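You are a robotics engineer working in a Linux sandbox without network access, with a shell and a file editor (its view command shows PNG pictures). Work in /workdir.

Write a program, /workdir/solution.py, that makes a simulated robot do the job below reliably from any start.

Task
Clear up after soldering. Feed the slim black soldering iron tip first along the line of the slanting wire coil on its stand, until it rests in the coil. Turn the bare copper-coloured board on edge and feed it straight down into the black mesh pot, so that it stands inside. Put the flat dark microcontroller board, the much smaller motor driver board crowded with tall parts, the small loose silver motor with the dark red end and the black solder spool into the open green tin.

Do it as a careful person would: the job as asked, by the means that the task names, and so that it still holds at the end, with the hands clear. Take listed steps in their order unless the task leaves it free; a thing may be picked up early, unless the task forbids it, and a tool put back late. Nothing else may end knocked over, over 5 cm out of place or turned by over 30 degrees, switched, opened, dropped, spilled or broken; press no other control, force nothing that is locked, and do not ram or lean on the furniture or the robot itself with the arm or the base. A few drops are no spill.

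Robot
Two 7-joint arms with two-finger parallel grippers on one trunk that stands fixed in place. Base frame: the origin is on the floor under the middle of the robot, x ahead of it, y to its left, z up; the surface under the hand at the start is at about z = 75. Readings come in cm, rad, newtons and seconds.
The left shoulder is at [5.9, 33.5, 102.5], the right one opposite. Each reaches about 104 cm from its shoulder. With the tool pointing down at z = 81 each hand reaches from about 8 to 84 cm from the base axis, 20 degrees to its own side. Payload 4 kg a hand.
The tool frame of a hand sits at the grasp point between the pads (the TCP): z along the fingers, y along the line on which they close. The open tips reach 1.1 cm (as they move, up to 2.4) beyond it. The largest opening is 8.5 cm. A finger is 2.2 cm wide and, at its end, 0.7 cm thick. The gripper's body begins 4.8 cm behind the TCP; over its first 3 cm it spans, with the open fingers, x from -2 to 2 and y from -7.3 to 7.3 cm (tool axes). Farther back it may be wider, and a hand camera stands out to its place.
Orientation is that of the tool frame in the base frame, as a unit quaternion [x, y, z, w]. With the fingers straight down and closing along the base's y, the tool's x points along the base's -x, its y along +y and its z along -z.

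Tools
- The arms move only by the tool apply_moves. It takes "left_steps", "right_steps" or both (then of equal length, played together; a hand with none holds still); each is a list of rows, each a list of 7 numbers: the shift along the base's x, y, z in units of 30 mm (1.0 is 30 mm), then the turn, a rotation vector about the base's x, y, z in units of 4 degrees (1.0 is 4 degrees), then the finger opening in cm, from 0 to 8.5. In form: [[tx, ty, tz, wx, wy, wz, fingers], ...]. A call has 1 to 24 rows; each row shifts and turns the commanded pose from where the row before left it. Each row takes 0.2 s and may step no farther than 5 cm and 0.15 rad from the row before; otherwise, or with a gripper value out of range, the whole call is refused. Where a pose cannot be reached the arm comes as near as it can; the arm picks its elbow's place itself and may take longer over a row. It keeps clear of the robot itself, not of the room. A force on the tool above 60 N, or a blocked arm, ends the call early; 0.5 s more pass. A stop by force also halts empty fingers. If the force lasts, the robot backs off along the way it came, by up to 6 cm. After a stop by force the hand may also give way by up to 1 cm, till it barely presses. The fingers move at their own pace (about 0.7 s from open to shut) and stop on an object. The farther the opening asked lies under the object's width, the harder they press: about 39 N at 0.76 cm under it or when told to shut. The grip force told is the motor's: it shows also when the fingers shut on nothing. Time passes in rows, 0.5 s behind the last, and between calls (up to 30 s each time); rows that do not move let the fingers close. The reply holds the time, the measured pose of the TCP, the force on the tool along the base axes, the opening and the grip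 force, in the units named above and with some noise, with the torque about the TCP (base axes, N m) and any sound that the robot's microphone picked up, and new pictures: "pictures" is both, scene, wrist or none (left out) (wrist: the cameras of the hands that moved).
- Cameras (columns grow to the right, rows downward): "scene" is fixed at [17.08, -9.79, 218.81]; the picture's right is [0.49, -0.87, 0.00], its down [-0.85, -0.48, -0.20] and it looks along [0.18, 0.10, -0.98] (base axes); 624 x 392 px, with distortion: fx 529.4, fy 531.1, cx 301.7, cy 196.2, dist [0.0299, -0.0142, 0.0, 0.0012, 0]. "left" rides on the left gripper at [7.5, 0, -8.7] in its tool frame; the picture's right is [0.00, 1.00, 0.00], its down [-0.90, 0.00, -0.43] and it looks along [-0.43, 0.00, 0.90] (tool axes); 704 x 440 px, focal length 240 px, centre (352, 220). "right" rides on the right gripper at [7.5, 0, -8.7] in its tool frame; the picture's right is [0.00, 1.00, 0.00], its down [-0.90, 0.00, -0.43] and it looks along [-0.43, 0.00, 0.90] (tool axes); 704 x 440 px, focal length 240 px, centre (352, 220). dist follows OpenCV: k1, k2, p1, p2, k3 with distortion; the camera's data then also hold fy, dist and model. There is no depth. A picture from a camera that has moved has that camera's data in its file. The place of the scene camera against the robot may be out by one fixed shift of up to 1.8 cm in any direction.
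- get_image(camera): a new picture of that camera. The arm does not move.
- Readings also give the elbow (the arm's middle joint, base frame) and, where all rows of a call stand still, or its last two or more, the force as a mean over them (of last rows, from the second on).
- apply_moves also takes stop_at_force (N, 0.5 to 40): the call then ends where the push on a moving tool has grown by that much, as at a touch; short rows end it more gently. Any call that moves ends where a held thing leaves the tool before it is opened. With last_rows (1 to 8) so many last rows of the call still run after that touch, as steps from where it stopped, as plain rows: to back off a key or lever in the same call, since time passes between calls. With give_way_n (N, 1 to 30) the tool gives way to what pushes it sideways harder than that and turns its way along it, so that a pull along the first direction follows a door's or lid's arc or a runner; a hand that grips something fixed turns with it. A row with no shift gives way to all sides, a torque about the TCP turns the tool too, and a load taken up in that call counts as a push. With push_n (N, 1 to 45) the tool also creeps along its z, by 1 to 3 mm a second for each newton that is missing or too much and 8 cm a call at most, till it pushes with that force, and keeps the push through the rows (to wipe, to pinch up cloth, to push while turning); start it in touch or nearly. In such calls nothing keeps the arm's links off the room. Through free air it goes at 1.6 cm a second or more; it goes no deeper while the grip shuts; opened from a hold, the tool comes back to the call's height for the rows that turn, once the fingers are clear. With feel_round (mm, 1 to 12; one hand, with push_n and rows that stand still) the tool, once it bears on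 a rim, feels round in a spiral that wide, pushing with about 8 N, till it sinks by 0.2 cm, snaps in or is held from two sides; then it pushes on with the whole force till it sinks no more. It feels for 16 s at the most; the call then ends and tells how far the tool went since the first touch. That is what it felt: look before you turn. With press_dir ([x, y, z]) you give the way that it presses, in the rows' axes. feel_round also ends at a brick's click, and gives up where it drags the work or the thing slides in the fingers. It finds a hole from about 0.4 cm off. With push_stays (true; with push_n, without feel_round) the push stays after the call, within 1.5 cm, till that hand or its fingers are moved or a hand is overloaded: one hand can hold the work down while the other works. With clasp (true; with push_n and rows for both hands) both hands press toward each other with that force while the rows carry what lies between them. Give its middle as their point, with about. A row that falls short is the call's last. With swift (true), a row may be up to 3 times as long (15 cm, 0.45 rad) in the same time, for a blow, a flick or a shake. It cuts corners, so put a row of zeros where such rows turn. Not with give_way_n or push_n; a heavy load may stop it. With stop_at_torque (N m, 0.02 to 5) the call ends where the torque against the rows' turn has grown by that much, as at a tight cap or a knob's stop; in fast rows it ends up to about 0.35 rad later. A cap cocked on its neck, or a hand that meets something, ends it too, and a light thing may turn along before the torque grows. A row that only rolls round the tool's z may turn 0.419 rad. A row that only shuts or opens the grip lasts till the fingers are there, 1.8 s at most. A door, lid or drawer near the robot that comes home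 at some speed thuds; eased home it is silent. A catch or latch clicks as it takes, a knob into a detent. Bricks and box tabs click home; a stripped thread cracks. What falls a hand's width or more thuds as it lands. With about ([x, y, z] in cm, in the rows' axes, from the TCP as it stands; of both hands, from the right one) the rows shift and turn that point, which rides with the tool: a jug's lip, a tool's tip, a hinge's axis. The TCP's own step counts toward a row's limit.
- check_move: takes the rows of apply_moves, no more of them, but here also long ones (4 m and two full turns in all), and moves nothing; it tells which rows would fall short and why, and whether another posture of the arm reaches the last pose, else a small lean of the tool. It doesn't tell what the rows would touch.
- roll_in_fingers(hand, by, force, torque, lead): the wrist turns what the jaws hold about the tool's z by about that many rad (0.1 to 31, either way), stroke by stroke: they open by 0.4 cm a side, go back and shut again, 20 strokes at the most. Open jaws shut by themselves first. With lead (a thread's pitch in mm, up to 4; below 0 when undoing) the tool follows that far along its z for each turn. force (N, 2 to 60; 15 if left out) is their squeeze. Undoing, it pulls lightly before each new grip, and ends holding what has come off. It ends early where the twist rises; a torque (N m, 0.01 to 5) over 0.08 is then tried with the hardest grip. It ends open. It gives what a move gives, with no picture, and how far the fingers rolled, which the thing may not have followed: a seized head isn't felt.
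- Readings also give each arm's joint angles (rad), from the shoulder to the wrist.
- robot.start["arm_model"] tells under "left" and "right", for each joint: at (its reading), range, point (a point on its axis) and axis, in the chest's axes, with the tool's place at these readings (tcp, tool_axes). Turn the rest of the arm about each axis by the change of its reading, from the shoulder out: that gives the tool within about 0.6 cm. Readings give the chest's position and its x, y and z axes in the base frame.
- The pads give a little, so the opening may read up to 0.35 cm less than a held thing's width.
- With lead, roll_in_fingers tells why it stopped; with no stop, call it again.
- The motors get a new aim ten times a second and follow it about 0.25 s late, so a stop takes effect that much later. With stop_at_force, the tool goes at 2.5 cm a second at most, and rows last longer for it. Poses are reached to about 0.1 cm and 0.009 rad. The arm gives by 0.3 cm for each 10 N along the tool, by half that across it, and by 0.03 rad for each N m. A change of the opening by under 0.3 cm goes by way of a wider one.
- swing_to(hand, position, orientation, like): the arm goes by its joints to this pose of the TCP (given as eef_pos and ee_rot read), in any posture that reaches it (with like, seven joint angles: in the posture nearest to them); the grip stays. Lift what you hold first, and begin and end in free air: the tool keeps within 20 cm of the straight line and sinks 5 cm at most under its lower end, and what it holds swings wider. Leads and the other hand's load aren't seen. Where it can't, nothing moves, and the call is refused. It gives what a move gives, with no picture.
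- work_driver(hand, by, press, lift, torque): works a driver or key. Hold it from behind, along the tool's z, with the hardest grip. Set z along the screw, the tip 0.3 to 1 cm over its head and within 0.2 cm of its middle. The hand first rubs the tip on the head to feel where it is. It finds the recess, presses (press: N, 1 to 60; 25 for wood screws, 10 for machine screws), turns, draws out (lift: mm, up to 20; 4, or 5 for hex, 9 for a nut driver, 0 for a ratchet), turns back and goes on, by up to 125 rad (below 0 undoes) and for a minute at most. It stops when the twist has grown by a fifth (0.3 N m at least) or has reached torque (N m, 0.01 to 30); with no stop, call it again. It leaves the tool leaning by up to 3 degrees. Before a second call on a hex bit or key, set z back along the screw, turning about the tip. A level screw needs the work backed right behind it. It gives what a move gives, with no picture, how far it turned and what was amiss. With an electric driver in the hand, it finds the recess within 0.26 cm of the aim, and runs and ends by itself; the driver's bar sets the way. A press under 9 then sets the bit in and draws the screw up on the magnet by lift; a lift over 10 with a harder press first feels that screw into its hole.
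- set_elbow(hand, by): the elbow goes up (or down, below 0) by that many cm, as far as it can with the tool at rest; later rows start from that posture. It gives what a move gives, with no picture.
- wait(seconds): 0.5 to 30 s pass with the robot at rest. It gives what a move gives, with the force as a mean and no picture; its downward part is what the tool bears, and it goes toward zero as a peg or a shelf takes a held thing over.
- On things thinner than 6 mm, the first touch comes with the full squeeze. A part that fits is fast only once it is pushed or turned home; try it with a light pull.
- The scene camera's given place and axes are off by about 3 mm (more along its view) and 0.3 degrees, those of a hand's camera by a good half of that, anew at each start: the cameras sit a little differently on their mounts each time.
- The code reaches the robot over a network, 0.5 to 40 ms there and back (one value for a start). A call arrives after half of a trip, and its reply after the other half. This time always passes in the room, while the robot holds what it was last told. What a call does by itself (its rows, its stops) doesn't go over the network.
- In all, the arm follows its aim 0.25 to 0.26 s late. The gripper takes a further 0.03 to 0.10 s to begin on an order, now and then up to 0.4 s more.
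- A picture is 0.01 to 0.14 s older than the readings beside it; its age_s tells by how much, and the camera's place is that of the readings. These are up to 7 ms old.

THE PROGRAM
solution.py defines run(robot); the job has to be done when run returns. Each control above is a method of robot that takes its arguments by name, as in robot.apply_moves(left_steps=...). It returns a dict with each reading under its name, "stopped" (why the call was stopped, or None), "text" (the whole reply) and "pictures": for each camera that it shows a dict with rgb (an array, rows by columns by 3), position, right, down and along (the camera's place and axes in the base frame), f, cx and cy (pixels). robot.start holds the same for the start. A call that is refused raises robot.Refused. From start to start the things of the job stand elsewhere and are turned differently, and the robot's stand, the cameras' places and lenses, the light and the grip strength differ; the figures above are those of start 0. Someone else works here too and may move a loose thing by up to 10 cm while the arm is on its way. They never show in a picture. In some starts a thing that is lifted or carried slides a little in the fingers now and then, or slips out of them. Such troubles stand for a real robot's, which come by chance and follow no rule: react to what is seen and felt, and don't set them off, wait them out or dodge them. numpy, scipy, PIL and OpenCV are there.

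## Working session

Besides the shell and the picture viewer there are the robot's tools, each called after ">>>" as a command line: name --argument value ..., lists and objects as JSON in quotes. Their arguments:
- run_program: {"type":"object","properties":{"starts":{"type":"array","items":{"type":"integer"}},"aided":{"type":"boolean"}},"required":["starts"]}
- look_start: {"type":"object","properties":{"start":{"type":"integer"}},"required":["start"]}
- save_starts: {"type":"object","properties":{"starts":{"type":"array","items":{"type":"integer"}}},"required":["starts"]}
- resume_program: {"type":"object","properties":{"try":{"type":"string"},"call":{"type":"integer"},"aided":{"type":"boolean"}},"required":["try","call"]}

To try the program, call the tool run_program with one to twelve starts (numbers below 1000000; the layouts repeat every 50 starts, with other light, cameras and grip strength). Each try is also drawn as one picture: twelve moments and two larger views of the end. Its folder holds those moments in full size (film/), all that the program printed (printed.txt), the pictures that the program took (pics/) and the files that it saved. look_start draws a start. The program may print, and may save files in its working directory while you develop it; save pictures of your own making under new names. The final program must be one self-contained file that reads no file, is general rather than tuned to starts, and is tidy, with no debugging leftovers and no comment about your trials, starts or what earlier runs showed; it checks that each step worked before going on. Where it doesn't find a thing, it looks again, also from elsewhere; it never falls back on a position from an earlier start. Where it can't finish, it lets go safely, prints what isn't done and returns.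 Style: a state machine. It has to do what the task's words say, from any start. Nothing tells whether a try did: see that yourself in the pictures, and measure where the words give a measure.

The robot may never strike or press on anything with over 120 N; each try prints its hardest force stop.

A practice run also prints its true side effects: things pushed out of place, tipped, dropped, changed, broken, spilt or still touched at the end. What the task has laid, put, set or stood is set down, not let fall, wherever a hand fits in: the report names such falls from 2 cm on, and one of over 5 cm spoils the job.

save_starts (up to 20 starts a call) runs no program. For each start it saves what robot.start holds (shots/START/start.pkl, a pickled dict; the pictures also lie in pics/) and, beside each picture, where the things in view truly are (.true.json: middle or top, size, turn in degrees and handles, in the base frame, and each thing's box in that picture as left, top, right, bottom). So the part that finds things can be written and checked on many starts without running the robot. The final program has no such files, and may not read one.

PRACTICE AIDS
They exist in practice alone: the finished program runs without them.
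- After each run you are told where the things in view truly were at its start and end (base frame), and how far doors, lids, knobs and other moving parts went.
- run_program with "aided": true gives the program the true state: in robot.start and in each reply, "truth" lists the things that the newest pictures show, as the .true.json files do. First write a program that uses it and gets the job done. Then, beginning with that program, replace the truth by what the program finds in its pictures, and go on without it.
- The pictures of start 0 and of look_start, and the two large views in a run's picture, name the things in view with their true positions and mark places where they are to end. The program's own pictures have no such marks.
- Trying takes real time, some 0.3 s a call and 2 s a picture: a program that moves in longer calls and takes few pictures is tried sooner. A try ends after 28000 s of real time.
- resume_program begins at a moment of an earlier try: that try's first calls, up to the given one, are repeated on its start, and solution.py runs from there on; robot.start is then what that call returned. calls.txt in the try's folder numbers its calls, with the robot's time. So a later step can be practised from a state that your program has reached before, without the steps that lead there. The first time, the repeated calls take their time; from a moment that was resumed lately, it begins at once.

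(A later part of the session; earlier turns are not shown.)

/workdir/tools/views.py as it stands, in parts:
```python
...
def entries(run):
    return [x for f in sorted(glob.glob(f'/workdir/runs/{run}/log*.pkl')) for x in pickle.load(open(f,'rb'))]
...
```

```bash
cd /workdir; for r in 450 456 473 488; do echo $r; grep -E "^(board|iron|controller|driver|motor|spool|survey):" runs/053_start$r/log.txt | cut -c1-120; done; cat src/e_world.py
```

```text
450
board: the board left the fingers
board: the fingers missed the board
controller: the controller left the fingers
driver: the fingers met something beside the driver
456
board: no clear way for the left hand
board: the right arm fell short
board: the board left the fingers
driver: the driver left the fingers
spool: the spool left the fingers
473
board: the board left the fingers
board: the right arm fell short
board: the board left the fingers
controller: the controller left the fingers
controller: the controller left the fingers
488
driver: the driver left the fingers

# ---------------------------------------------------------------- what is known, and planning

PARTS = ('controller', 'driver', 'motor', 'spool')          # what goes into the tin
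THINGS = ('tin', 'pot', 'stand', 'board', 'iron', 'motor', 'spool', 'controller', 'driver')     # the plainest first
HOVER = 10.0                                    # a grasp begins this far back along the fingers
LOW, HIGH = BENCH + 4.0, BENCH + 6.3            # a carried thing's underside over the bench, and over the tin
RELEASE = 0.6                                   # how far the fingers open to let a thing go
BEFORE_COIL = (-2.15, 3.05, 0.0)                # ahead, rise and tilt of the iron, see coil_pose
SEATED = (1.8, -2.4, 3.0)
SLOTS = {'controller': (-4.4, 0.6), 'driver': (0.8, 4.0), 'motor': (1.2, 3.4), 'spool': (5.3, 0.0)}     # on either side of the tin's long axis


def model_of(name):
    return next(model for model in MODELS if model.name == name)


def crowding(room):
    """What it costs to pass something this closely."""
    return np.where(room < 0.1, np.inf, 2.5 * np.maximum(0.0, 1.3 - room) ** 2)


def trespass(points):
    """How far each set of points reaches into the end of the tin that is kept for the spool and the fingers round it."""
    return np.max(points[..., 0] - 2.4 - 0.6 * np.minimum(abs(points[..., 1]), 2.3), axis=-1, initial=0)


def coil_pose(stand, ahead, rise, tilt, side=0.0, roll=0.0):
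    """The iron with its shoulder this far ahead of, above and beside the coil's mouth, and flatter than the coil by `tilt`."""
    top = turn(COIL_AXIS, roll) @ np.cross(COIL_AXIS, [0, 1, 0])
    R = turn([0, 1, 0], tilt) @ np.column_stack([-COIL_AXIS, np.cross(top, -COIL_AXIS), top])
    return stand @ Pose(COIL_MOUTH + (-ahead, side, rise) - R @ SHOULDER, R)


def leaning_board(pot, azimuth, foot):
    """The board in the pot with its foot this far off the middle, leaning on the wall on that side."""
    reach = np.sqrt(POT_RADIUS ** 2 - 2.5 ** 2)
    lean = np.arcsin((reach - np.clip(foot, -reach, reach)) / 6.6)
    up, across = heading(azimuth) * np.sin(lean) + UP * np.cos(lean), heading(azimuth + 90)
    middle = np.array([*pot.p[:2], POT_FLOOR]) + foot * heading(azimuth) + 3.3 * up
    return Pose(middle, np.column_stack([across, up, np.cross(across, up)]))


def pot_poses(pot, load, azimuth, side):
    """The hand's way with the board: over the pot, down in it, the foot set off the middle, and the top tipped to the wall."""
    upright = pointing_down(azimuth)
    toward = side * upright[:, 1]
    foot = np.array([np.clip(load.pose.p[0], -0.4, 0.4), 0, load.pose.apply(corners(bounds(load.model)))[:, 2].max()])

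    def hand(point, offset, z, lean):
        R = turn(np.cross(toward, UP), lean) @ upright
        return Pose(np.array([*pot.p[:2], z]) + offset * toward - R @ point, R)

    return (hand(foot, 0.2, POT_RIM + 1.5, 0), hand(foot, 0.2, POT_FLOOR + 2.5, 0), hand(foot, 1.0, POT_FLOOR + 0.8, 4.5),
            hand([0, 0, tip_reach(0.8)], 1.75, POT_FLOOR + 6.15, 13.5))


def pouring_poses(load, spot, azimuth, height):
    """The hand's way with the pot: nearly level, tipped over with its mouth this high by a spot, drawn away, and raised."""
    def hand(tilt, away, rise):
        R = pointing_down(azimuth, RIM_PITCH + tilt)
        mouth = np.array([*spot, BENCH + height + rise]) + away * heading(azimuth)
        return Pose(mouth - R @ load.pose.apply((POT_RIM - BENCH) * UP), R)

    return hand(80, 3, 4.5), hand(122, 3, 0), hand(122, 7, 0), hand(80, 7, 4.5)


def way_stations(hand, start, goal):
    """Poses by which a way between two others may go."""
    top = max(start.p[2], goal.p[2])
    places = [start.p, goal.p, *((*end.p[:2], top + rise) for end in (start, goal) for rise in (0, 1, 3, 6, 10, 15)),
              *itertools.product((42, 52), hand.sign * np.array([8, 20, 34]), (top, top + 5, top + 11))]
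    if hand.load:
        across = heading(bearing(goal.p - start.p) + 90)
        shares = np.linspace(0, 1, min(int(start.gap(goal)[0] / 4), 7) + 2)
        for share, side in itertools.product(shares, (-8, -4, 0, 4, 8)):
            x, y, _ = start.p + share * (goal.p - start.p) + side * across
            places += [(x, y, z) for z in (start.p[2], top + 1, top + 5)]
    return [start.back(6), goal.back(6), *(Pose(place, R) for place in np.unique(places, axis=0) for R in (start.R, goal.R))]


def load_of(match, grasp):
    return Load(match.model, grasp.tool.inverse(), grasp.width)


class World:
    """Where the things are thought to be, and what the hands can do among them."""

    def __init__(self):
        self.things = {}                        # name -> Match
        self.clutter = np.zeros((0, 3))         # points on everything else that rises from the bench
        self.background = []                    # the first pictures of the bench, with the things of the job left out
        self.free_spots = np.zeros((0, 2))      # bare places on the bench
        self.front = WORK_AREA[0]               # x of the bench's front edge, as near as the things on it tell
        self.fallen = set()                     # names of the things that may have tumbled
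        self.failed = []                        # (hand, tool pose) of grasps that came to nothing

    def obstacles(self, without=(), extra=()):
        return Obstacles([m for name, m in self.things.items() if name not in without] + list(extra), self.clutter)

    def failures(self, hand, tool, within):
        return sum(other is hand and tool.resembles(pose, within) for other, pose in self.failed)

    def in_tin(self, point):
        tin = self.things.get('tin')
        return bool(tin) and bool(np.all(abs(tin.pose.local(point)[:2]) < np.array(tin.model.size[:2]) / 2 - 0.5))

    def base(self, name):
        """The flat controller in the tin, if this part may have fallen onto it."""
        base = self.things.get('controller')
        return base if base and name in self.fallen & set(PARTS[1:]) and self.in_tin(base.pose.p) else None

    def floor_at(self, name, point):
        base = self.base(name)
        if base and solid_distance(base.model, base.pose.local([[*point[:2], TIN_FLOOR]])) < 0.3:
            return TIN_FLOOR + 0.9
        return TIN_FLOOR if name != 'tin' and self.in_tin(point) else BENCH

    def surroundings(self, match):
        """What a hand that takes a thing has to keep clear of: all but the thing and what it lies on."""
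        return self.obstacles(without=[match.model.name, *['controller'] * int(match.pose.p[2] > TIN_FLOOR + 0.5)])

    def seated_iron(self):
        return Match(model_of('iron'), coil_pose(self.things['stand'].pose, *SEATED), 1.0)

    def unclaimed(self, name, xs, ys):
        """Tells the places at which no other thing stands that could be taken for a part."""
        points = np.column_stack([np.ravel(xs), np.ravel(ys), np.full(np.size(xs), TIN_FLOOR)])
        free = np.ones(len(points), bool)
        for other, match in self.things.items():
            if other != name and other in (*PARTS, 'stand', 'pot') and name in PARTS and match is not self.base(name):
                free &= solid_distance(match.model, match.pose.local(points)) > 0.6
        return free.reshape(np.shape(xs))

    def plausible(self, match):
        """Whether a match has its place to itself, and isn't something that lay there before the thing fell."""
        if match.model.name in self.fallen:
            before = refined(match, self.background, 6)
            if before.seen > 0.6 and before.score > 0.6 * match.score:
                return False
        return self.unclaimed(match.model.name, *match.pose.p[:2])

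    def matches(self, name, evidence, floor, count, within=lambda xs, ys: True):
        """Matches for a thing in each of the resting positions that it may have."""
        for model in MODELS:
            if model.name == name and (name in self.fallen or not model.tumbled):
                yield from filter(self.plausible, evidence.search(model, floor, count, lambda *xy: self.unclaimed(name, *xy) & within(*xy)))

    def candidates(self, name, evidence, count):
        """The likely places of a thing, the likeliest first; clutter and the fringes of the work area are less likely."""
        def odds(match):
            return match.odds * min(1, match.seen / 0.8)

        def doubt(match):
            x, y, _ = match.pose.p
            cluttered = np.sum(np.linalg.norm(self.clutter - match.pose.p, axis=1) < 5) > 40
            return 0.4 * max(ramp(x, 74, 88), ramp(abs(y), 58, 68), cluttered)

        likely = [match for match in self.matches(name, evidence, BENCH, count) if odds(match) > 0.5]
        return sorted(likely, key=lambda match: -odds(match) * (1 - doubt(match)))[:count]

    def spot(self, name, views, around, radius):
        """The best match for a thing within this radius."""
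        if name != 'pot' and 'pot' in self.things:                          # its mesh would pass for all kinds of marks
            for view in views:
                view.hide(view.free, self.things['pot'].pose.apply(SURFACES[model_of('pot')]), 2)
        half = radius + model_of(name).radius + 1.5
        evidence = Evidence(views, (*(around[:2] - half), *(around[:2] + half)), 14 if radius < 5 else 8)
        rough = self.matches(name, evidence, self.floor_at(name, around), 1, lambda xs, ys: np.hypot(xs - around[0], ys - around[1]) < radius)
        found = [evidence.polish(m.model, *m.pose.p[:2], m.pose.yaw, self.floor_at(name, m.pose.p), thorough=True) for m in rough]
        found = [match for match in found if match.seen > 0.45 and self.plausible(match)]
        if name == 'motor':                                                 # it mirrors the tin's green
            found = [replace(match, score=1.5 * match.score) if self.in_tin(match.pose.p) else match for match in found]
        return max(found, key=lambda match: (match.sure and not match.model.tumbled, match.odds), default=None)

    def covered(self, place, views):
        """Whether something lies on this place of the tin's floor."""
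        evidence = Evidence(views, (*(place[:2] - 3), *(place[:2] + 3)), 8)
        plane, points = evidence.plane(TIN_FLOOR + 1), place[:2] + circle(0.8)
        return evidence.grid.sample(plane['green'], points).mean() < 0.6 * evidence.grid.sample(plane['seen'], points).mean()

    def update(self, match):
        """Takes a new sighting; tells how far the thing is from where it was thought to be."""
        old = self.things[match.model.name]
        if old.model is match.model:
            match = replace(match, pose=standing(*match.pose.p[:2], old.pose.yaw + match.turn_from(old), match.pose.p[2]))
        self.things[match.model.name] = match
        return match.offset(old)

    def survey(self, views):
        """Takes the likeliest place of each thing from pictures of the whole bench, and maps the rest."""
        cloud, evidence = stereo_points(views), Evidence(views, WORK_AREA, 6)
        for name in THINGS:
            self.things |= {name: match for match in self.candidates(name, evidence, 3)[:1]}
        if len(self.things) < 3:
            raise Trouble('the things of the job do not show on the bench')
        self.map_clutter(cloud, evidence)

    def map_clutter(self, cloud, evidence):
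        """Notes what else is on the bench, and where it is bare."""
        plane = evidence.plane(BENCH + 0.3)
        rows, cols = np.nonzero(np.hypot(plane['edge'], plane['edge45']) > 0.45)
        litter = np.column_stack([evidence.grid.xs[cols], evidence.grid.ys[rows], np.full(len(rows), BENCH)])
        for match in self.things.values():
            cloud = cloud[solid_distance(match.model, match.pose.local(cloud)) > 2.0]
            litter = litter[solid_distance(match.model, match.pose.local(litter)) > 2.0]
        hull = cv2.convexHull(np.array([m.pose.p[:2] for m in self.things.values()], np.float32))

        def inset(points):
            return np.array([cv2.pointPolygonTest(hull, point, True) for point in points[:, :2].tolist()])

        tree = cKDTree(cloud)
        bodies = connected_components(tree.sparse_distance_matrix(tree, 1.5, output_type='coo_matrix'))[1]
        solid = (tree.query_ball_point(cloud, 3.0, return_length=True) > 20) & (np.bincount(bodies)[bodies] > 120)
        aloft = (cloud[:, 2] > BENCH + 5) & (inset(cloud) < -12)
        propellers = [m.pose.apply(SURFACES[m.model]) for m in evidence.search(model_of('propeller'), count=2) if m.sure]
        self.clutter = np.vstack([cloud[solid | aloft], *propellers])
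        self.front = hull[..., 0].min() - 3
        spots = np.mgrid[36.0:72:2, -30:45:2].reshape(2, -1).T
        bare = cKDTree(litter[:, :2]).query_ball_point(spots, 4.5, return_length=True) < 12
        self.free_spots = spots[bare & (inset(spots) > 1.0)]

    def keep_background(self, views):
        for view, match in itertools.product(views, self.things.values()):
            view.hide(view.free, match.pose.apply(SURFACES[match.model]), 3)
        self.background = views

    def brink(self, x, height=0.0):
        """The rough chance that a thing which slips out at this x, and this far above LOW, goes over the bench's front edge."""
        return np.exp(-np.maximum(x - self.front, 0) / (2 + 0.3 * height))

    def hazard(self, tool, load):
        """What each centimetre of a way counts for: a load should have neither far to fall nor the bench's edge under it."""
        if not load:
            return 1.0
        height = max(lowest_point(tool, load.width, load) - LOW, 0)
        return 1 + 0.5 * height + 40 * self.brink((tool @ load.pose).p[0], height)

    def route(self, hand, goal, other_hand):
        """Waypoints that bring the hand to the goal clear of everything, or None; a best-first search."""
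        start, obstacles = hand.pose, Obstacles(self.things.values(), self.clutter, other_hand.body())
        opening = hand.load.width if hand.load else max(hand.width, hand.aim)
        ends = [(pose, obstacles.room(pose, opening, hand.load) - 0.1) for pose in (start, goal)]
        floor = min(LOW, *(lowest_point(pose, opening, hand.load) for pose in (start, goal))) - 0.4

        def toll(poses):
            """What it costs on top to go through these poses; next to the ends, their own room has to do."""
            worst = 0.0
            for pose in poses:
                room = obstacles.room(pose, opening, hand.load)
                if room < 2.0 and room < min(had + 0.2 * (pose.gap(end) @ np.array([1, 0.15])) for end, had in ends):
                    worst = 80.0 if room > 0.9 else np.inf
                if np.isinf(worst) or lowest_point(pose, opening, hand.load) < floor:
                    return np.inf
            return worst

        nodes = [start, goal, *(pose for pose in way_stations(hand, start, goal) if np.isfinite(hand.strain(pose)))]
        places, axes = np.array([pose.p for pose in nodes]), np.array([pose.R.ravel() for pose in nodes])
        hazards = np.array([self.hazard(pose, hand.load) for pose in nodes])
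        efforts = (np.hypot(cdist(places, places), 10 * cdist(axes, axes)) + 3) * (hazards + hazards[:, None]) / 2
        rest = 1.3 * efforts[1] * (np.arange(len(nodes)) != 1)
        queue, settled, refusals = [(0.0, 0.0, [0], True)], set(), 0
        while queue and refusals < 8:
            _, cost, way, judged = heapq.heappop(queue)
            last = way[-1]
            if last in settled:
                continue
            if not judged:
                if np.isinf(toll([nodes[last]])):
                    settled.add(last)
                elif np.isfinite(extra := toll(hand.between(nodes[way[-2]], nodes[last], 1.2, 5))):
                    heapq.heappush(queue, (cost + extra + rest[last], cost + extra, way, True))
            elif last != 1:
                settled.add(last)
                for k, effort in enumerate(cost + efforts[last]):
                    heapq.heappush(queue, (effort + rest[k], effort, [*way, k], False))
            elif hand.can_follow([nodes[k] for k in way[1:]]):
                return [nodes[k] for k in way[1:]]
            else:
                refusals += 1
        return None

    def look_poses(self, hand, point, distance, azimuth):
        """Poses that put a point in the clear part of the picture, the best first."""
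        obstacles, options = self.obstacles(), []
        asides = (0.45, -0.45) if hand.load else (0,)
        for offset, pitch, extra, aside in itertools.product((0, 25, -25, 50, -50, 90, -90), (0, 15, -15, 30, 45), (0, 5, 12), asides):
            R = pointing_down(azimuth + offset, pitch)
            pose = Pose(point - R @ (CAMERA.p + (distance + extra) * unit([-0.16, aside, 1])), R)
            options.append((abs(offset) / 50 + abs(pitch) / 25 + extra / 6 + hand.strain(pose), pose))
        return (pose for _, pose in by_cost(options)
                if obstacles.room(pose, 8.5, hand.load) > 2.0 and lowest_point(pose, 0.0, hand.load) > HIGH - 0.1)

    @staticmethod
    def lift(obstacles, tool, load, height):
        """The roomier way to raise a thing by this much: straight up or along the fingers."""
        ways = [UP, tool.R[:, 2] / tool.R[2, 2]]
        rooms = [min(obstacles.room(tool.shifted(way * h), load.width, load) for h in np.linspace(1, height, 4)) for way in ways]
        return tool.shifted(ways[int(rooms[1] > rooms[0] + 0.2)] * height)

    def picks(self, hands, match, obstacles, makeshift=False):
        """The ways in which these hands can take a thing, as (cost, (hand, grasp)), the best first."""
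        def strain(way):
            hand, grasp = way
            tool = match.pose @ grasp.tool
            return hand.strain(tool) + hand.strain(tool.back(HOVER)) + (0.5 if hand.side == 'right' else 0) + self.failures(hand, tool, 4)

        def tightness(way):
            tool, opening = match.pose @ way[1].tool, way[1].opening
            cost = crowding(obstacles.room(tool.back(HOVER), opening) - 0.7)
            return cost + crowding(min(obstacles.room(tool, way[1].width), *(obstacles.room(tool.back(d), opening) for d in (0, 1.5, 3, 6))))

        ways = by_cost((grasp.cost, (hand, grasp)) for hand in hands for grasp in grasps_of(match.model) if makeshift or not grasp.makeshift)
        return cheapest_first(cheapest_first(ways, strain), tightness)

    @staticmethod
    def place_cost(hand, load, place, obstacles):
        """What it takes to lower a load straight down to this place and open the fingers."""
        tool = place @ load.pose.inverse()
        cost = hand.strain(tool) + hand.strain(tool.back(HOVER))
        if np.isinf(cost):
            return cost
        rooms = [obstacles.room(tool.shifted(h * UP), min(load.width + RELEASE, 8.5), load) for h in (0, 2, 4, 6)]
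        return cost + 0.1 * crowding(min(rooms))

    def tin_places(self, hand, load, caution=0.4):
        """The free places in the tin for a load, as (cost, pose), the best first; `caution` is the weight of room."""
        tin, obstacles = self.things['tin'].pose, self.obstacles(without=[load.model.name])
        grid, levels = Grid(-24, -22, 24, 22, 5), np.arange(0, 9, 0.25)
        gaps = obstacles.gaps(tin, grid, levels)
        spots = np.mgrid[-6.4:6.5:0.2, -4.4:4.5:0.2].reshape(2, -1).T
        detours = 0.35 * load.model.radius * np.hypot(*(np.array([spots[:, 0], abs(spots[:, 1])]).T - SLOTS[load.model.name]).T)
        spots, detours = spots[np.argsort(detours)], np.sort(detours)
        strides = np.array([1, grid.shape[1], grid.shape[0] * grid.shape[1]])
        starts = np.round((spots - grid.origin) * grid.per_cm).astype(int) @ strides[:2]
        bodies = SURFACES[load.model], load.pose.local(finger_points(round(min(load.width + RELEASE, 8.5), 1)))

        def rooms(body, chosen, skip=1):
            cells = np.floor(body * (grid.per_cm, grid.per_cm, 4) + (0.5, 0.5, 0)).astype(int)
            offsets = np.unique(cells[(cells[:, 2] >= 0) & (cells[:, 2] < len(levels))] @ strides)
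            return gaps.ravel()[starts[chosen, None] + offsets[::skip]].min(axis=1)

        for rise in (0, 1.5):                   # on the floor, or else with a finger or an edge over the flat controller
            options = []
            for yaw in range(0, 360, 15 if load.model.round else 45):
                lying = standing(0, 0, yaw, TIN_FLOOR - BENCH + rise)
                thing, fingers = map(lying.apply, bodies)
                open_spots = np.flatnonzero(rooms(np.vstack([thing, fingers]), np.arange(len(spots)), 12) > 0.1)[:600]
                tight = crowding(rooms(thing, open_spots) - 0.1) + 0.5 * crowding(rooms(fingers, open_spots))
                costs = detours[open_spots] + caution * tight + 3 * rise
                if load.model.name != 'spool':
                    costs += 3 * trespass(spots[open_spots, None] + thing[:, :2])
                options += [(costs[k], tin @ lying.shifted([*spots[open_spots[k]], 0])) for k in np.argsort(costs)[:3]]
            yield from cheapest_first(by_cost(options), lambda place: self.place_cost(hand, load, place, obstacles))

    def bare_spots(self, obstacles, model, near):
        """Places on the bench with room for a thing: those well away from the others and from the edge first."""
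        gaps = cKDTree(obstacles.points[obstacles.points[:, 2] < BENCH + 14, :2]).query(self.free_spots)[0]
        gaps = gaps - np.hypot(*model.size[:2]) / 2
        ranks = np.linalg.norm(self.free_spots - near[:2], axis=1) / 10 + np.maximum(4 - gaps, 0) + 8 * self.brink(self.free_spots[:, 0])
        return [self.free_spots[k] for k in np.argsort(ranks) if gaps[k] > -1.5]

    def bench_places(self, hand, load, near):
        """Poses in which a load can be put on the bench, the best first."""
        name = load.model.name
        obstacles = self.obstacles(without=[name], extra=[self.seated_iron()] if name != 'iron' and 'stand' in self.things else [])
        for spot in self.bare_spots(obstacles, load.model, near):
            places = [standing(*spot, yaw) for yaw in range(0, 360, 30)]
            turns = by_cost((hand.pose.gap(place @ load.pose.inverse())[1] / 180, place) for place in places)
            options = cheapest_first(turns, lambda place: 3 * self.place_cost(hand, load, place, obstacles))
            yield from (place for cost, place in itertools.islice(options, 6) if cost < 3.5)

    def feed_cost(self, hand, load, roll):
        """What it takes to feed the iron into the coil, with the hand rolled about the coil's line."""
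        obstacles, stand = self.obstacles(without=['iron', 'stand']), self.things['stand'].pose
        tools = [coil_pose(stand, *key, roll=roll) @ load.pose.inverse()
                 for key in ((2.6, -2.4, 2), (1.1, -0.4, 9), (-0.9, 1.2, 9), (-2.9, 4.1, 0))]
        room = min(obstacles.room(tool, 2.4, load) for tool in [*tools, tools[0].back(4)])
        return abs(roll) / 25 + crowding(room) + sum(hand.strain(tool) for tool in tools) / 2

    def meetings(self, giver, taker, overlap):
        """Poses in which the giving hand can hold the board out to the other: low and far from the bench's edge first."""
        obstacles, options = self.obstacles(), []
        for spot, z, swing in itertools.product(self.free_spots[::2], BENCH + np.array([6.5, 9, 12, 16]), (0, 20, -20)):
            give, take = hand_over_poses(np.array([*spot, z]), swing, giver.load, overlap)
            strain = giver.strain(give) + giver.strain(give.back(6)) + taker.strain(take) + taker.strain(take.back(7))
            risk = (z - BENCH) / 3 + 15 * self.brink(spot[0], z - LOW) + self.failures(taker, take, 7)
            options.append((risk + strain + abs(swing) / 40 + give.gap(giver.pose)[0] / 30, (give, take)))
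        return (give for _, (give, take) in by_cost(options)
                if lowest_point(give, 6.5, giver.load) > BENCH + 1.5
                and min(obstacles.room(give.back(d), 6.5, giver.load) for d in (0, 6)) > 2.5
                and min(obstacles.room(take.back(d), 2.0) for d in (0, 7)) > 2.5)

    def pot_ways(self, hand):
        """The ways to stand the board in the pot, as (azimuth, side), the best first."""
        obstacles, options = self.obstacles(without=['pot']), []
        for way in itertools.product(range(-120, 151, 15), (1, -1)):
            poses = pot_poses(self.things['pot'].pose, hand.load, *way)
            room = min(obstacles.room(pose, 0.8) for pose in poses)
            options.append((abs(way[0]) / 90 + sum(map(hand.strain, poses)) / 2 + float(crowding(room - 0.5)), way))
        return (way for _, way in by_cost(options))

    def pourings(self, hand, place):
        """The ways to tip the board out of the held pot, low over the bench and away from the pot's place; the best first."""
        obstacles, afterwards, options = self.obstacles(), self.obstacles(extra=[Match(hand.load.model, place, 1.0)]), []
        spots = self.bare_spots(afterwards, model_of('board'), np.array([self.front + 16, -15]))[:60]
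        for (rank, spot), azimuth, height in itertools.product(enumerate(spots), range(-120, 121, 20), (5.5, 7, 9)):
            poses = pouring_poses(hand.load, spot, azimuth, height)
            swing = abs(azimuth - hand.azimuth(hand.pose))
            options.append((rank / 20 + height / 2 + swing / 30 + sum(map(hand.strain, poses)) / 2, poses))
        return (poses for _, poses in by_cost(options) if min(obstacles.room(pose, 1.0, hand.load) for pose in poses) > 2.0)


def hand_over_poses(centre, swing, load, overlap):
    """Both hands' poses with the board between them, its free end raised toward the right."""
    board = load.pose
    end = -np.sign(board.R[:, 1] @ -UP)         # the end that points away from the giving hand's wrist
    toward = turn(UP, swing) @ np.array([0, -np.cos(np.radians(40)), np.sin(np.radians(40))])
    across = unit(np.cross(end * toward, UP))
    R = np.column_stack([across, end * toward, np.cross(across, end * toward)])
    giver = Pose(centre, R) @ board.inverse()
    return giver, taking_pose(giver @ board, end, overlap)


def taking_pose(board, end, overlap):
    """The pose that takes one end of the board by its faces."""
    z = -end * board.R[:, 1]
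    x = board.R[:, 0] * np.sign(board.R[0, 0])
    return Pose(board.apply([0, 0, 0.08]) - z * (3.3 - overlap + tip_reach(0.16)), np.column_stack([x, np.cross(z, x), z]))
```

```bash
cd /workdir; python3 - <<'E' | cut -c1-150
from tools.views import *
es=entries('053_start470')
print([(e['n'],e['tag']) for e in es if 243<e['n']<260])
print([e['truth']['copper perfboard'] for e in es if e['n']==256])
E
cat tools/views.py tools/pp.py; python3 -m tools.pp 053_start470:253,256
```

```text
[(246, 'find_lost'), (248, 'find_lost'), (250, 'find_lost'), (253, 'find_lost'), (256, 'find_lost')]
[{'name': 'copper perfboard', 'centre': [69.6, -44.7, 75.1], 'size': [5.0, 6.6, 0.2], 'yaw': -109.0, 'tilt': 180, 'foot_top_z': [75.0, 75.2]}]
import glob,pickle,cv2,numpy as np
import solution as S
from tools.plan import Fake
def entries(run):
    return [x for f in sorted(glob.glob(f'/workdir/runs/{run}/log*.pkl')) for x in pickle.load(open(f,'rb'))]
def view(s,like=None):
    like=like or s; pic=dict(s['pic']); pic['rgb']=cv2.imdecode(pic['png'],1); l=s['load']
    return S.View(pic,S.Pose(*like['mount']),like['colour'],s['width'],l and S.Load(S.MODELS[l[0]],S.Pose(l[1],l[2]),l[3]))
def job(run,call):
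    sn=pickle.load(open(f'/workdir/runs/{run}/snaps.pkl','rb')); k=max(c for c in sn if c<=call); j=S.Job(Fake()); S.restore(j,sn[k][1]); return j
def first_views(E):
    last={c:[e for e in E if e['cam']==c][-1] for c in ('left','right')}
    return [view(e,last[e['cam']]) for e in E[:32]]
# python3 -m tools.pp RUN:n RUN:n ... : pictures of the log, by call number
import sys,glob,pickle,cv2,numpy as np
from tools.mont import mont,save
def entry(run,n):
    for f in sorted(glob.glob(f'/workdir/runs/{run}/log*.pkl')):
        L=pickle.load(open(f,'rb'))
        if L and L[-1]['n']>=n:
            s=[x for x in L if x['n']>=n][0]; s['pic']['rgb']=cv2.imdecode(s['pic']['png'],1); return s
if __name__=='__main__':
    ims=[]
    for a in sys.argv[1:]:
        r,ns=a.split(':')
        for n in ns.split(','):
            s=entry(r,int(n)); im=(np.clip(s['pic']['rgb']/255.,0,1)**0.6*255).astype(np.uint8)[:,:,::-1].copy(); cv2.putText(im,f"{r} {s['n']} {s['tag']}",(4,14),0,0.5,(0,255,255)); ims.append(im)
    while len(ims)%2: ims.append(ims[0]*0)
    cv2.imwrite('/workdir/v/pp.png',np.vstack([np.hstack(ims[i:i+2]) for i in range(0,len(ims),2)]))
```

```bash
cd /workdir; cat src/b_models.py
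```

```text
# ---------------------------------------------------------------- what the things look like

@dataclass(frozen=True)
class Mark:
    """Points, at one height in a thing's own frame, where a cue is expected (or ruled out)."""
    cue: str
    z: float
    points: np.ndarray
    weight: float = 1.0
    normals: np.ndarray = None                  # directions across an edge, in rad
    absent: bool = False


def segment(a, b, spacing=0.12):
    count = max(2, int(np.linalg.norm(np.subtract(b, a)) / spacing))
    return np.linspace(a, b, count)


def edges(z, lines, weight=1.0, absent=False):
    parts = [segment(a, b) for a, b in lines]
    normals = [np.full(len(p), np.arctan2(*(p[-1] - p[0])[::-1]) + np.pi / 2) for p in parts]
    return Mark('edge', z, np.vstack(parts), weight, np.concatenate(normals), absent)


def outline(x, y, corner=0.0):
    """The sides of a rectangle with these half sizes."""
    a, b = x - corner, y - corner
    return [((-a, y), (a, y)), ((-a, -y), (a, -y)), ((x, -b), (x, b)), ((-x, -b), (-x, b))]


def circle(radius, spacing=0.12):
    angles = np.linspace(0, 2 * np.pi, max(6, int(2 * np.pi * radius / spacing)), endpoint=False)
    return radius * np.column_stack([np.cos(angles), np.sin(angles)])


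def rings(z, radii, weight=1.0):
    points = np.vstack([circle(r) for r in radii])
    return Mark('edge', z, points, weight, np.arctan2(points[:, 1], points[:, 0]))


def patch(cue, z, boxes, weight=1.0, absent=False):
    """A cue that fills boxes given as (x0, x1, y0, y1)."""
    points = []
    for x0, x1, y0, y1 in boxes:
        spacing = max(0.12, np.sqrt((x1 - x0) * (y1 - y0) / 600))
        xs, ys = (np.linspace(a, b, max(1, round((b - a) / spacing)) + 1) for a, b in ((x0, x1), (y0, y1)))
        points += itertools.product(xs, ys)
    return Mark(cue, z, np.array(points), weight, absent=absent)


def stroke(cue, z, lines, weight=1.0, absent=False):
    return Mark(cue, z, np.vstack([segment(a, b) for a, b in lines]), weight, absent=absent)


def border(cue, z, x, y, weight=1.0, absent=False):
    return stroke(cue, z, outline(x, y), weight, absent)


def hoop(cue, z, radii, weight=1.0, absent=False):
    return Mark(cue, z, np.vstack([circle(r) for r in radii]), weight, absent=absent)


@dataclass(frozen=True, eq=False)
class Model:
    """A thing in one of its resting positions; its frame is under its middle, on the surface."""
    name: str
    size: tuple
    marks: tuple
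    period: float                               # turn after which it looks the same; 0 if round
    sure: float                                 # score from which a match counts
    round: bool = False
    tumbled: bool = False                       # whether it only comes to lie like this by a fall

    @property
    def radius(self):
        return max(np.linalg.norm(m.points, axis=1).max() for m in self.marks)


COIL_SLANT = 55.0
COIL_AXIS = np.array([np.cos(np.radians(COIL_SLANT)), 0.0, np.sin(np.radians(COIL_SLANT))])
COIL_SEAT = np.array([-1.89, 0.0, 1.2])         # where the tip comes to rest, in the stand's frame
COIL_LENGTH = 5.7
COIL_MOUTH = COIL_SEAT + COIL_LENGTH * COIL_AXIS


def coil_slice(z, half):
    x = COIL_SEAT[0] + (z - COIL_SEAT[2]) / np.tan(np.radians(COIL_SLANT))
    return patch('brass', z, [(x - half, x + half, -half, half)], 0.6)


def blade_edges(z, side):
    """The leading or trailing edges of the drone's propeller, which reaches out over the bench."""
    widths = ((1.8, 0.5), (4.0, 0.9), (5.8, 1.15), (7.5, 1.05), (9.4, 0.72), (11.0, 0.25))
    return edges(z, [((end * a[0], end * side * a[1]), (end * b[0], end * side * b[1]))
                     for end in (1, -1) for a, b in zip(widths, widths[1:])])


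MODELS = [
    Model('tin', (17.0, 13.0, 5.0), (
        edges(5.0, outline(8.4, 6.4, 0.8)),
        patch('green', 3.5, [(-8, 8, -6, 6)]),
        border('green', 5.0, 8.0, 6.0),
        border('green', 5.0, 9.1, 7.1, absent=True)), 180, 0.55),
    Model('board', (5.0, 6.6, 0.16), (
        edges(0.16, outline(2.5, 3.3)),
        patch('copper', 0.16, [(-2.3, 2.3, -3.1, 3.1)]),
        border('copper', 0.16, 2.3, 3.1),
        border('copper', 0.16, 2.9, 3.7, 2, absent=True)), 180, 0.6),
    Model('pot', (8.0, 8.0, 9.8), (
        rings(9.8, (3.72, 4.0), 3),
        rings(0.3, (3.75, 3.95)),
        hoop('coloured', 9.8, (3.86,), 2, absent=True)), 0, 0.33, round=True),
    Model('stand', (6.0, 3.0, 6.4), (
        edges(0.3, outline(3.0, 1.5)),
        coil_slice(2.05, 0.4), coil_slice(3.5, 0.5), coil_slice(5.0, 0.6),
        border('brass', 3.5, 3.4, 2.2, 2, absent=True)), 360, 0.55),
    Model('iron', (12.5, 1.3, 1.3), (
        edges(0.65, [((-5.8, 0.6), (-0.5, 0.66)), ((0.8, 0.52), (3.3, 0.52))], 0.7),
        edges(0.65, [((-5.8, -0.6), (-0.5, -0.66)), ((0.8, -0.52), (3.3, -0.52))], 0.7),
        edges(0.65, [((3.8, y), (6.0, y / 3)) for y in (-0.2, 0.2)]),
        edges(0.65, [((3.55, -0.5), (3.55, 0.5))], 0.5),
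        edges(0.65, [((-6.25, -0.3), (-6.25, 0.3))], 0.3),
        stroke('white', 0.65, [((3.7, 0), (6.0, 0))], 0.7),
        stroke('dark', 0.65, [((-1.0, y), (3.3, y)) for y in (-0.36, 0.36)], 0.7),
        edges(0.65, [((4.0, y), (6.0, y)) for y in (-0.65, 0.65)], absent=True),
        edges(0.65, [((6.6, y), (7.6, y)) for y in (-0.2, 0.2)], absent=True),
        edges(0.65, [((-7.6, y), (-6.7, y)) for y in (-0.6, -0.2, 0.2, 0.6)], absent=True),
        edges(0.65, [((-6.0, y), (6.0, y)) for y in (-1.4, 1.4)], absent=True),
        stroke('white', 0.65, [((6.6, 0), (7.6, 0))], absent=True),
        stroke('busy', 0.65, [((4.2, y), (6.0, y)) for y in (-0.65, 0.65)], 2, absent=True),
        stroke('coloured', 0.65, [((-6.0, 0), (6.0, 0))], 2, absent=True)), 360, 0.4),
    Model('controller', (5.6, 6.9, 1.1), (
        edges(0.3, outline(2.8, 3.45)),
        patch('blue', 0.3, [(-2.5, 2.5, -3.3, 2.9)]),
        border('blue', 0.3, 3.3, 3.95, 2, absent=True),
        patch('brass', 1.05, [(-2.7, -2.55, -1.1, 3.1)], 0.4),
        patch('brass', 1.05, [(2.55, 2.7, -1.1, 3.1)], 0.4),
        patch('white', 0.65, [(-1.25, -0.45, -1.55, -1.25), (-0.2, 1.0, -2.15, -1.85),
                             (-1.5, -1.0, -3.3, -2.8)], 0.4)), 360, 0.36),
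    Model('driver', (4.4, 2.4, 2.7), (
        patch('busy', 1.5, [(-1.6, 1.7, -0.8, 0.8)]),
        stroke('brass', 1.5, [((-1.85, 0.6), (-1.25, 0.0))]),
        stroke('brass', 2.05, [((-1.3, 0.0), (0.1, 0.85))]),
        stroke('brass', 2.4, [((0.7, 0.5), (1.1, 0.25)), ((1.2, -0.7), (1.4, -0.9))], 0.7),
        stroke('white', 2.4, [((-0.3, -0.55), (1.4, 0.0)), ((0.3, 0.2), (0.55, -0.25))]),
        stroke('white', 1.5, [((1.6, -0.1), (2.0, -0.1))], 0.5),
        patch('red', 0.65, [(-0.9, -0.3, 0.25, 0.6)], 0.4),
        patch('blue', 0.3, [(-1.1, 0.0, -1.1, -0.75), (0.0, 1.5, 0.9, 1.15)], 0.3),
        edges(0.3, [((-1.2, y), (1.5, y)) for y in (-1.2, 1.2)], 0.8),
        border('busy', 1.5, 2.9, 1.9, 2, absent=True),
        border('copper', 1.5, 2.9, 1.9, 3, absent=True),
        stroke('white', 2.05, [((-1.3, 0.0), (0.0, 0.8))], absent=True),
        stroke('brass', 2.4, [((-0.1, -0.5), (0.9, -0.2))], absent=True)), 360, 0.47),
    Model('motor', (2.4, 2.8, 2.4), (
        edges(1.5, [((x, -1.3), (x, 1.3)) for x in (-1.22, 1.22)]),
        edges(1.5, [((x, 1.7), (x, 2.2)) for x in (-0.13, 0.13)], 0.12),
        patch('white', 2.05, [(-0.6, 0.6, -0.9, 1.25)], 0.8),
        patch('red', 2.05, [(-1.1, 1.1, -1.45, -1.1)]),
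        edges(2.05, [((-0.9, y), (0.9, y)) for y in (-0.3, 0.2, 0.7)], absent=True),
        patch('coloured', 2.05, [(-0.8, 0.8, -0.6, 1.1)], 1.5, absent=True),
        patch('white', 1.5, [(-1.9, -1.6, -1.5, 1.5), (1.6, 1.9, -1.5, 1.5), (-1.2, 1.2, -2.0, -1.5)], 2, absent=True),
        patch('red', 2.05, [(-2.4, -1.7, -1.6, -0.9), (1.7, 2.4, -1.6, -0.9), (-1.0, 1.0, -2.8, -2.1), (-0.8, 0.8, -0.5, 1.1)],
              3, absent=True)), 360, 0.41),
    Model('spool', (4.4, 4.4, 3.4), (
        rings(2.05, (2.17,)),
        rings(2.05, (1.62,)),
        hoop('brass', 2.05, (0.12, 0.3), 0.7),
        hoop('dark', 2.05, (1.2, 1.9), 1.5),
        hoop('brass', 2.05, (1.2, 1.9), 2, absent=True)), 0, 0.55, round=True),
    Model('propeller', (22.8, 2.4, 24.3), (
        blade_edges(22.0, -1),
        blade_edges(22.6, 1),
        hoop('brass', 20.0, (0.9, 1.2), 0.7),
        stroke('coloured', 22.6, [((3 * x, 0), (9 * x, 0)) for x in (1, -1)], absent=True),
        stroke('busy', 22.6, [((6 * x, 0), (9 * x, 0)) for x in (1, -1)], absent=True)), 180, 0.35),
    Model('controller', (5.6, 6.9, 1.4), (      # on its back
        edges(1.2, outline(2.8, 3.45)),
        patch('blue', 1.2, [(-2.5, 2.5, -3.2, 3.2)]),
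        patch('busy', 1.2, [(-1.8, 1.8, -1.8, 1.8)], 2, absent=True),
        border('blue', 1.2, 3.3, 3.95, 2, absent=True)), 180, 0.45, tumbled=True),
    Model('driver', (4.4, 4.4, 2.4), (          # on its side
        hoop('busy', 1.5, (0.4, 0.8, 1.2), 2),
        hoop('brass', 1.5, (0.4, 0.8, 1.2, 1.6), 0.3),
        hoop('white', 1.5, (0.4, 0.8, 1.2, 1.6), 0.3),
        hoop('busy', 1.5, (2.5, 3.0), 6, absent=True)), 0, 0.4, round=True, tumbled=True),
    Model('motor', (2.4, 2.4, 2.8), (           # on its end
        rings(2.7, (1.15,)),
        hoop('white', 2.7, (0.4, 0.8)),
        hoop('busy', 2.7, (0.6,), absent=True),
        hoop('white', 2.7, (1.7, 2.0), 3, absent=True)), 0, 0.58, round=True, tumbled=True),
    Model('spool', (4.6, 4.6, 3.4), (           # on its head
        rings(2.3, (2.1,), 2),
        rings(2.3, (0.55,)),
        hoop('busy', 2.3, (1.1, 1.5), 3, absent=True),
        hoop('coloured', 2.3, (1.1, 1.5), 3, absent=True)), 0, 0.38, round=True, tumbled=True),
    Model('driver', (4.4, 4.4, 2.4), (          # on its side, with the controller's parts all round it
        hoop('busy', 1.0, (0.4, 0.8, 1.2), 2),
        hoop('brass', 1.0, (0.4, 0.8, 1.2, 1.6)),
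        hoop('white', 1.0, (0.4, 0.8, 1.2, 1.6), 0.5),
        hoop('blue', 1.0, (0.4, 0.8, 1.2), 2, absent=True)), 0, 0.39, round=True, tumbled=True),
]


# Marks for things that don't lie level. The coil's are in the frame of the iron that rests in it.
COIL_MARKS = (patch('brass', 0.6, [(0.7, 3.3, -0.65, 0.65)]),
              stroke('brass', 0.6, [((0.5, y), (3.5, y)) for y in (-1.1, 1.1)], 2, absent=True),
              stroke('brass', 0.6, [((0.0, -0.6), (0.0, 0.6))], 2, absent=True))
HANDLE_MARKS = (edges(0.6, [((-5.6, 0.62), (-0.2, 0.64))]),
                edges(0.6, [((-5.6, -0.62), (-0.2, -0.64))]),
                edges(0.6, [((-6.25, -0.3), (-6.25, 0.3))], 0.3),
                edges(0.6, [((-5.6, y), (-0.2, y)) for y in (-1.4, 1.4)], absent=True))
SHADED_BOARD_MARKS = (patch('tan', 0.08, [(-2.3, 2.3, -3.1, 3.1)]),
                      border('tan', 0.08, 2.2, 3.0),
                      border('tan', 0.08, 3.0, 4.1, 2, absent=True))
```

```bash
cd /workdir; sed -n 1,290p src/c_vision.py
```

```text
# ---------------------------------------------------------------- pictures

LAST_ROW = 336                                  # below this row a picture shows little but the gripper


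class View:
    """A hand camera's picture, in log colours relative to the bench, with the camera's pose."""

    def __init__(self, picture, mount, bench_colour, opening, load=None):
        u, _, v = np.linalg.svd(np.column_stack([picture[k] for k in ('right', 'down', 'along')]))
        self.nominal = Pose(np.array(picture['position'], float), u @ v)
        self.tool = self.nominal @ CAMERA.inverse()
        self.K = np.array([[picture['f'], 0, picture['cx'] - 0.5], [0, picture['f'], picture['cy'] - 0.5], [0, 0, 1]])
        self.rgb = picture['rgb'][:LAST_ROW + 2].copy()
        self.correct(mount, bench_colour)
        self.past_fingers = np.zeros(self.rgb.shape[:2], np.uint8)
        self.past_fingers[2:LAST_ROW, 2:-2] = 1
        for box, side in itertools.product(gripper_boxes(opening)[:6], (1, -1)):
            self.hide(self.past_fingers, self.tool.apply(corners(box) * (1, side, 1)), 5)
        self.free = self.past_fingers.copy()    # pixels that neither the hand nor its load hides
        if load:
            self.hide(self.free, (self.tool @ load.pose).apply(corners(bounds(load.model))), 10)

    def correct(self, mount, bench_colour):
        self.pose = self.nominal @ mount
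        self.logs = np.log((np.arange(256)[:, None, None] / bench_colour + 0.15) / 1.15).astype(np.float32)

    @property
    def image(self):
        return cv2.LUT(self.rgb, self.logs)

    def hide(self, mask, points, margin):
        hull = cv2.convexHull(np.clip(self.project(points), -3000, 3000).astype(np.int32))
        cv2.fillConvexPoly(mask, hull, 0)
        cv2.polylines(mask, [hull], True, 0, 2 * margin)

    def project(self, points):
        q = self.pose.local(points) @ self.K.T
        return q[..., :2] / np.maximum(q[..., 2:], 1e-3)

    def rays(self, pixels, pose=None):
        return np.column_stack([pixels, np.ones(len(pixels))]) @ np.linalg.inv(self.K).T @ (pose or self.pose).R.T

    def hit(self, pixels, z, pose=None):
        """Where the rays through these pixels meet a level plane."""
        pose = pose or self.pose
        rays = self.rays(pixels, pose)
        return pose.p + rays * ((z - pose.p[2]) / rays[:, 2:])

    def homography(self, z):
        """Maps (x, y, 1) on a level plane to pixels."""
        return self.K @ self.pose.R.T @ np.column_stack([[1, 0, 0], [0, 1, 0], z * UP - self.pose.p])

    def footprint(self, z):
        """Bounds of what the camera sees steeply enough of a level plane."""
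        rays = self.rays(np.mgrid[0:705:16, 0:LAST_ROW + 1:12].reshape(2, -1).T)
        rays = rays[rays[:, 2] < -0.55 * np.linalg.norm(rays, axis=1)]
        spots = self.pose.p[:2] + rays[:, :2] * (z - self.pose.p[2]) / rays[:, 2:]
        return (*(spots.min(axis=0) - 2), *(spots.max(axis=0) + 2)) if len(spots) else (0, 0, 0, 0)

    def flatten(self, z, grid):
        """The picture laid on a level plane, and how far each cell of it is to be trusted."""
        to_pixels = self.homography(z) @ grid.matrix
        flags = cv2.WARP_INVERSE_MAP | cv2.INTER_LINEAR
        image = cv2.warpPerspective(self.image, to_pixels, grid.shape[::-1], flags=flags, borderMode=cv2.BORDER_REPLICATE)
        free = cv2.warpPerspective(self.free, to_pixels, grid.shape[::-1], flags=flags)
        dx, dy, dz = grid.xs[None, :] - self.pose.p[0], grid.ys[:, None] - self.pose.p[1], z - self.pose.p[2]
        ahead = dx * self.pose.R[0, 2] + dy * self.pose.R[1, 2] + dz * self.pose.R[2, 2] > 0
        steep = -dz / np.sqrt(dx ** 2 + dy ** 2 + dz ** 2)
        return image, (free * ahead * ramp(steep, 0.62, 0.95)).astype(np.float32)


class Grid:
    """Cells on a level plane; columns run along x, rows along y."""

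    def __init__(self, x0, y0, x1, y1, per_cm):
        self.origin, self.per_cm = np.array([x0, y0], float), per_cm
        self.xs = x0 + np.arange(round((x1 - x0) * per_cm)) / per_cm
        self.ys = y0 + np.arange(round((y1 - y0) * per_cm)) / per_cm
        self.shape = len(self.ys), len(self.xs)
        self.matrix = np.array([[1 / per_cm, 0, x0], [0, 1 / per_cm, y0], [0, 0, 1]])

    def crop(self, bounds):
        """The part of the grid within these bounds, and its cells."""
        (i0, i1), (j0, j1) = np.searchsorted(self.xs, bounds[::2]), np.searchsorted(self.ys, bounds[1::2])
        corners = self.origin + np.array([[i0, j0], [i1, j1]]) / self.per_cm
        return Grid(*corners.ravel(), self.per_cm), np.s_[j0:j1, i0:i1]

    def sample(self, image, points):
        cells = ((np.asarray(points)[:, :2] - self.origin) * self.per_cm).T[::-1]
        return ndimage.map_coordinates(image, cells, order=1, mode='nearest')


def bench_colour(views):
    """The usual colour of the bench in pictures that look down on it."""
    pixels = np.mgrid[8:700:8, 8:230:8].reshape(2, -1).T
    samples = []
    for view in views:
        x, y = view.hit(pixels, BENCH).T[:2]
        u, v = pixels[(x > 48) & (x < 72) & (abs(y) < 45)].T
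        samples.append(view.rgb[v, u])
    return np.maximum(np.median(np.vstack(samples), axis=0), 5)


CUES = ('edge', 'edge45', 'busy', 'green', 'tan', 'copper', 'blue', 'red', 'brass', 'white', 'dark', 'coloured')


def cue_maps(image, trust, per_cm):
    """How much each cell of a flattened picture looks like each of the things' materials."""
    def top_hat(x, width):
        side = int(width * per_cm) | 1
        return cv2.morphologyEx(x, cv2.MORPH_TOPHAT, np.ones((side, side), np.uint8))

    light = cv2.transform(image, np.full((1, 3), 1 / 3))
    soft = cv2.GaussianBlur(image, (0, 0), 0.06 * per_cm)
    a, b = soft[..., 0] - soft[..., 1], soft[..., 2] - soft[..., 1]
    smooth = cv2.GaussianBlur(light, (0, 0), 0.05 * per_cm + 0.2)
    gx, gy = (cv2.Scharr(smooth, cv2.CV_32F, *d) for d in ((1, 0), (0, 1)))
    energy = gx * gx + gy * gy
    quiet = max(np.median(energy[trust > 0][::3]), 1e-6)
    edge = energy + 8 * quiet
    chroma = cv2.magnitude(a, b)
    tan = ramp(a, 0.08, 0.18) * ramp(-b, 0.2, 0.32)
    return {
        'edge': (gx * gx - gy * gy) / edge,
        'edge45': 2 * gx * gy / edge,
        'busy': ramp(np.sqrt(energy) * per_cm / 32, 0.4, 1.6),
        'green': ramp(-a, 0.06, 0.14) * ramp(-b, 0.12, 0.25),
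        'tan': tan,
        'copper': tan * ramp(light, 0.45, 0.8),
        'blue': ramp(b - a, 0.06, 0.18) * ramp(b, -0.1, -0.02),
        'red': ramp(a, 0.08, 0.3) * ramp(a + b, 0.0, 0.15),
        'brass': ramp(top_hat(a - b, 2.4), 0.12, 0.45) * ramp(a - b, 0.1, 0.35),
        'white': ramp(top_hat(light, 3.4), 0.3, 0.8) * ramp(light, 0.2, 0.6) * ramp(chroma, 0.3, 0.18),
        'dark': ramp(light, 0.75, 0.3),
        'coloured': ramp(chroma, 0.15, 0.3)}


@dataclass(frozen=True)
class Match:
    model: Model
    pose: Pose
    score: float
    seen: float = 1.0                           # the share of the thing that was in view

    @property
    def odds(self):
        return self.score / self.model.sure

    @property
    def sure(self):
        return self.odds >= 1

    def turn_from(self, other):
        return wrap(self.pose.yaw - other.pose.yaw, self.model.period) if self.model.period else 0.0

    def offset(self, other):
        """How far the thing's ends have moved since another match."""
        if self.model is not other.model:
            return np.inf
        return self.pose.gap(other.pose)[0] + abs(np.radians(self.turn_from(other))) * max(self.model.size) / 2


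def combine(marks, values):
    """Weighted geometric mean over the expected marks, lowered by those that should be absent."""
    norm = sum(m.weight for m in marks if not m.absent)
    logs = [m.weight * np.log(np.clip(1 - v if m.absent else v + 0.02, 0.02, 1)) for m, v in zip(marks, values)]
    return np.exp(sum(logs) / norm)


def climb(score, start, step):
    """The nearest peak of a function of a few variables."""
    simplex = np.vstack([start, start + step * np.eye(len(start))])
    best = minimize(lambda v: -score(v), start, method='Nelder-Mead',
                    options=dict(initial_simplex=simplex, xatol=0.004, fatol=1e-4))
    return best.x, -best.fun


class Evidence:
    """Cues from several views, fused on level planes, and the search for things in them."""

    def __init__(self, views, area, per_cm):
        self.views, self.grid, self.planes = views, Grid(*area, per_cm), {}

    def plane(self, z):
        """The cue maps at one height; the last few are kept."""
        z = round(z, 2)
        self.planes[z] = self.planes.pop(z, None) or self.fuse(z)
        if len(self.planes) > 6:
            del self.planes[next(iter(self.planes))]
        return self.planes[z]

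    def fuse(self, z):
        total = np.full(self.grid.shape, 0.03, np.float32)
        sums = {cue: np.zeros_like(total) for cue in CUES}
        for view in self.views:
            part, cells = self.grid.crop(view.footprint(z))
            if min(part.shape) < 8:
                continue
            image, trust = view.flatten(z, part)
            if not trust.any():
                continue
            total[cells] += trust
            for cue, value in cue_maps(image, trust, self.grid.per_cm).items():
                sums[cue][cells] += value * trust
        return {cue: value / total for cue, value in sums.items()} | {'seen': 1 - 0.03 / total}

    @staticmethod
    def terms(mark, yaw):
        """A mark turned by yaw: its points and, for each cue map, the points' weights."""
        c, s = heading(yaw)[:2]
        points = mark.points @ [[c, s], [-s, c]]
        share = np.full(len(points), 1 / len(points))
        if mark.normals is None:
            return points, {mark.cue: share}
        double = 2 * (mark.normals + np.radians(yaw))
        return points, {'edge': share * np.cos(double), 'edge45': share * np.sin(double)}

    def values(self, model, x, y, yaw, floor):
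        """For each mark: its cue's mean where it is in view, and how much of it is."""
        values, shares = [], []
        for mark in model.marks:
            points, weights = self.terms(mark, yaw)
            plane, points = self.plane(floor + mark.z), points + (x, y)
            shares.append(self.grid.sample(plane['seen'], points).mean())
            values.append(sum(self.grid.sample(plane[c], points) @ w for c, w in weights.items()) / max(shares[-1], 0.2))
        return values, shares

    def polish(self, model, x, y, yaw, floor, thorough=False, stiffness=0.01):
        """The best match near this pose; a thorough search also tries the poses round it and the thing turned about."""
        lever = np.radians(model.radius)
        start = np.array([x, y, yaw * lever])

        def score(v):
            values = self.values(model, v[0], v[1], v[2] / lever, floor)[0]
            return combine(model.marks, values) * (1 - stiffness * np.sum((v - start)[:2] ** 2))

        starts = [start]
        for about in np.arange(0, model.period, 180) if thorough else ():
            nearby = start + (0, 0, about * lever) + 0.35 * (np.array(list(np.ndindex(3, 3, 3))) - 1)
            starts += sorted(nearby, key=score)[-2:]
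        (x, y, turned), top = max((climb(score, v, 0.15) for v in starts), key=lambda peak: peak[1])
        seen = np.mean(self.values(model, x, y, turned / lever, floor)[1])
        return Match(model, standing(x, y, turned / lever, floor), float(top), float(seen))

    def search(self, model, floor=BENCH, count=1, allowed=None):
        """The best matches of a model, the best first."""
        skip = max(1, round(self.grid.per_cm / 4))
        per_cm = self.grid.per_cm / skip
        xs, ys = np.meshgrid(self.grid.xs[::skip], self.grid.ys[::skip])
        pad = int(model.radius * per_cm) + 2
        coarse = {(cue, mark.z): np.pad(cv2.GaussianBlur(image, (0, 0), 0.4 * skip)[::skip, ::skip], pad)
                  for mark in model.marks for cue, image in self.plane(floor + mark.z).items() if cue.startswith(mark.cue)}
        steps = max(1, int(np.radians(model.period) * model.radius / 0.6))
        best = best_yaw = 0
        for yaw in np.arange(steps) * model.period / steps:
            values = []
            for mark in model.marks:
                points, weights = self.terms(mark, yaw)
                chosen = np.unique(np.linspace(0, len(points) - 1, 31 if steps > 1 else 97).astype(int))
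                cells = np.round(points[chosen] * per_cm).astype(int) + pad
                value = np.zeros(xs.shape, np.float32)
                for cue, weight in weights.items():
                    for (i, j), w in zip(cells, weight[chosen] * len(points) / len(chosen)):
                        cv2.scaleAdd(coarse[cue, mark.z][j:j + xs.shape[0], i:i + xs.shape[1]], w, value, value)
                values.append(value)
            score = combine(model.marks, values)
            best_yaw, best = np.where(score > best, yaw, best_yaw), np.maximum(score, best)
        if allowed is not None:
            best = best * allowed(xs, ys)
        matches = []
        for _ in range(count + 1):
            peak = np.unravel_index(best.argmax(), best.shape)
            if best[peak] > 0:
                matches.append(self.polish(model, xs[peak], ys[peak], best_yaw[peak], floor))
            best = best * (np.hypot(xs - xs[peak], ys - ys[peak]) > max(2.5, 0.7 * model.radius))
        return sorted(matches, key=lambda m: -m.score * min(1, m.seen / 0.8))[:count]


def refined(match, views, per_cm, **options):
    """A match fitted anew to these views."""
    (x, y, z), half = match.pose.p, match.model.radius + 3
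    evidence = Evidence(views, (x - half, y - half, x + half, y + half), per_cm)
    return evidence.polish(match.model, x, y, match.pose.yaw, z, **options)


class Sight:
    """Cues in one picture, for a thing that doesn't lie level."""
```

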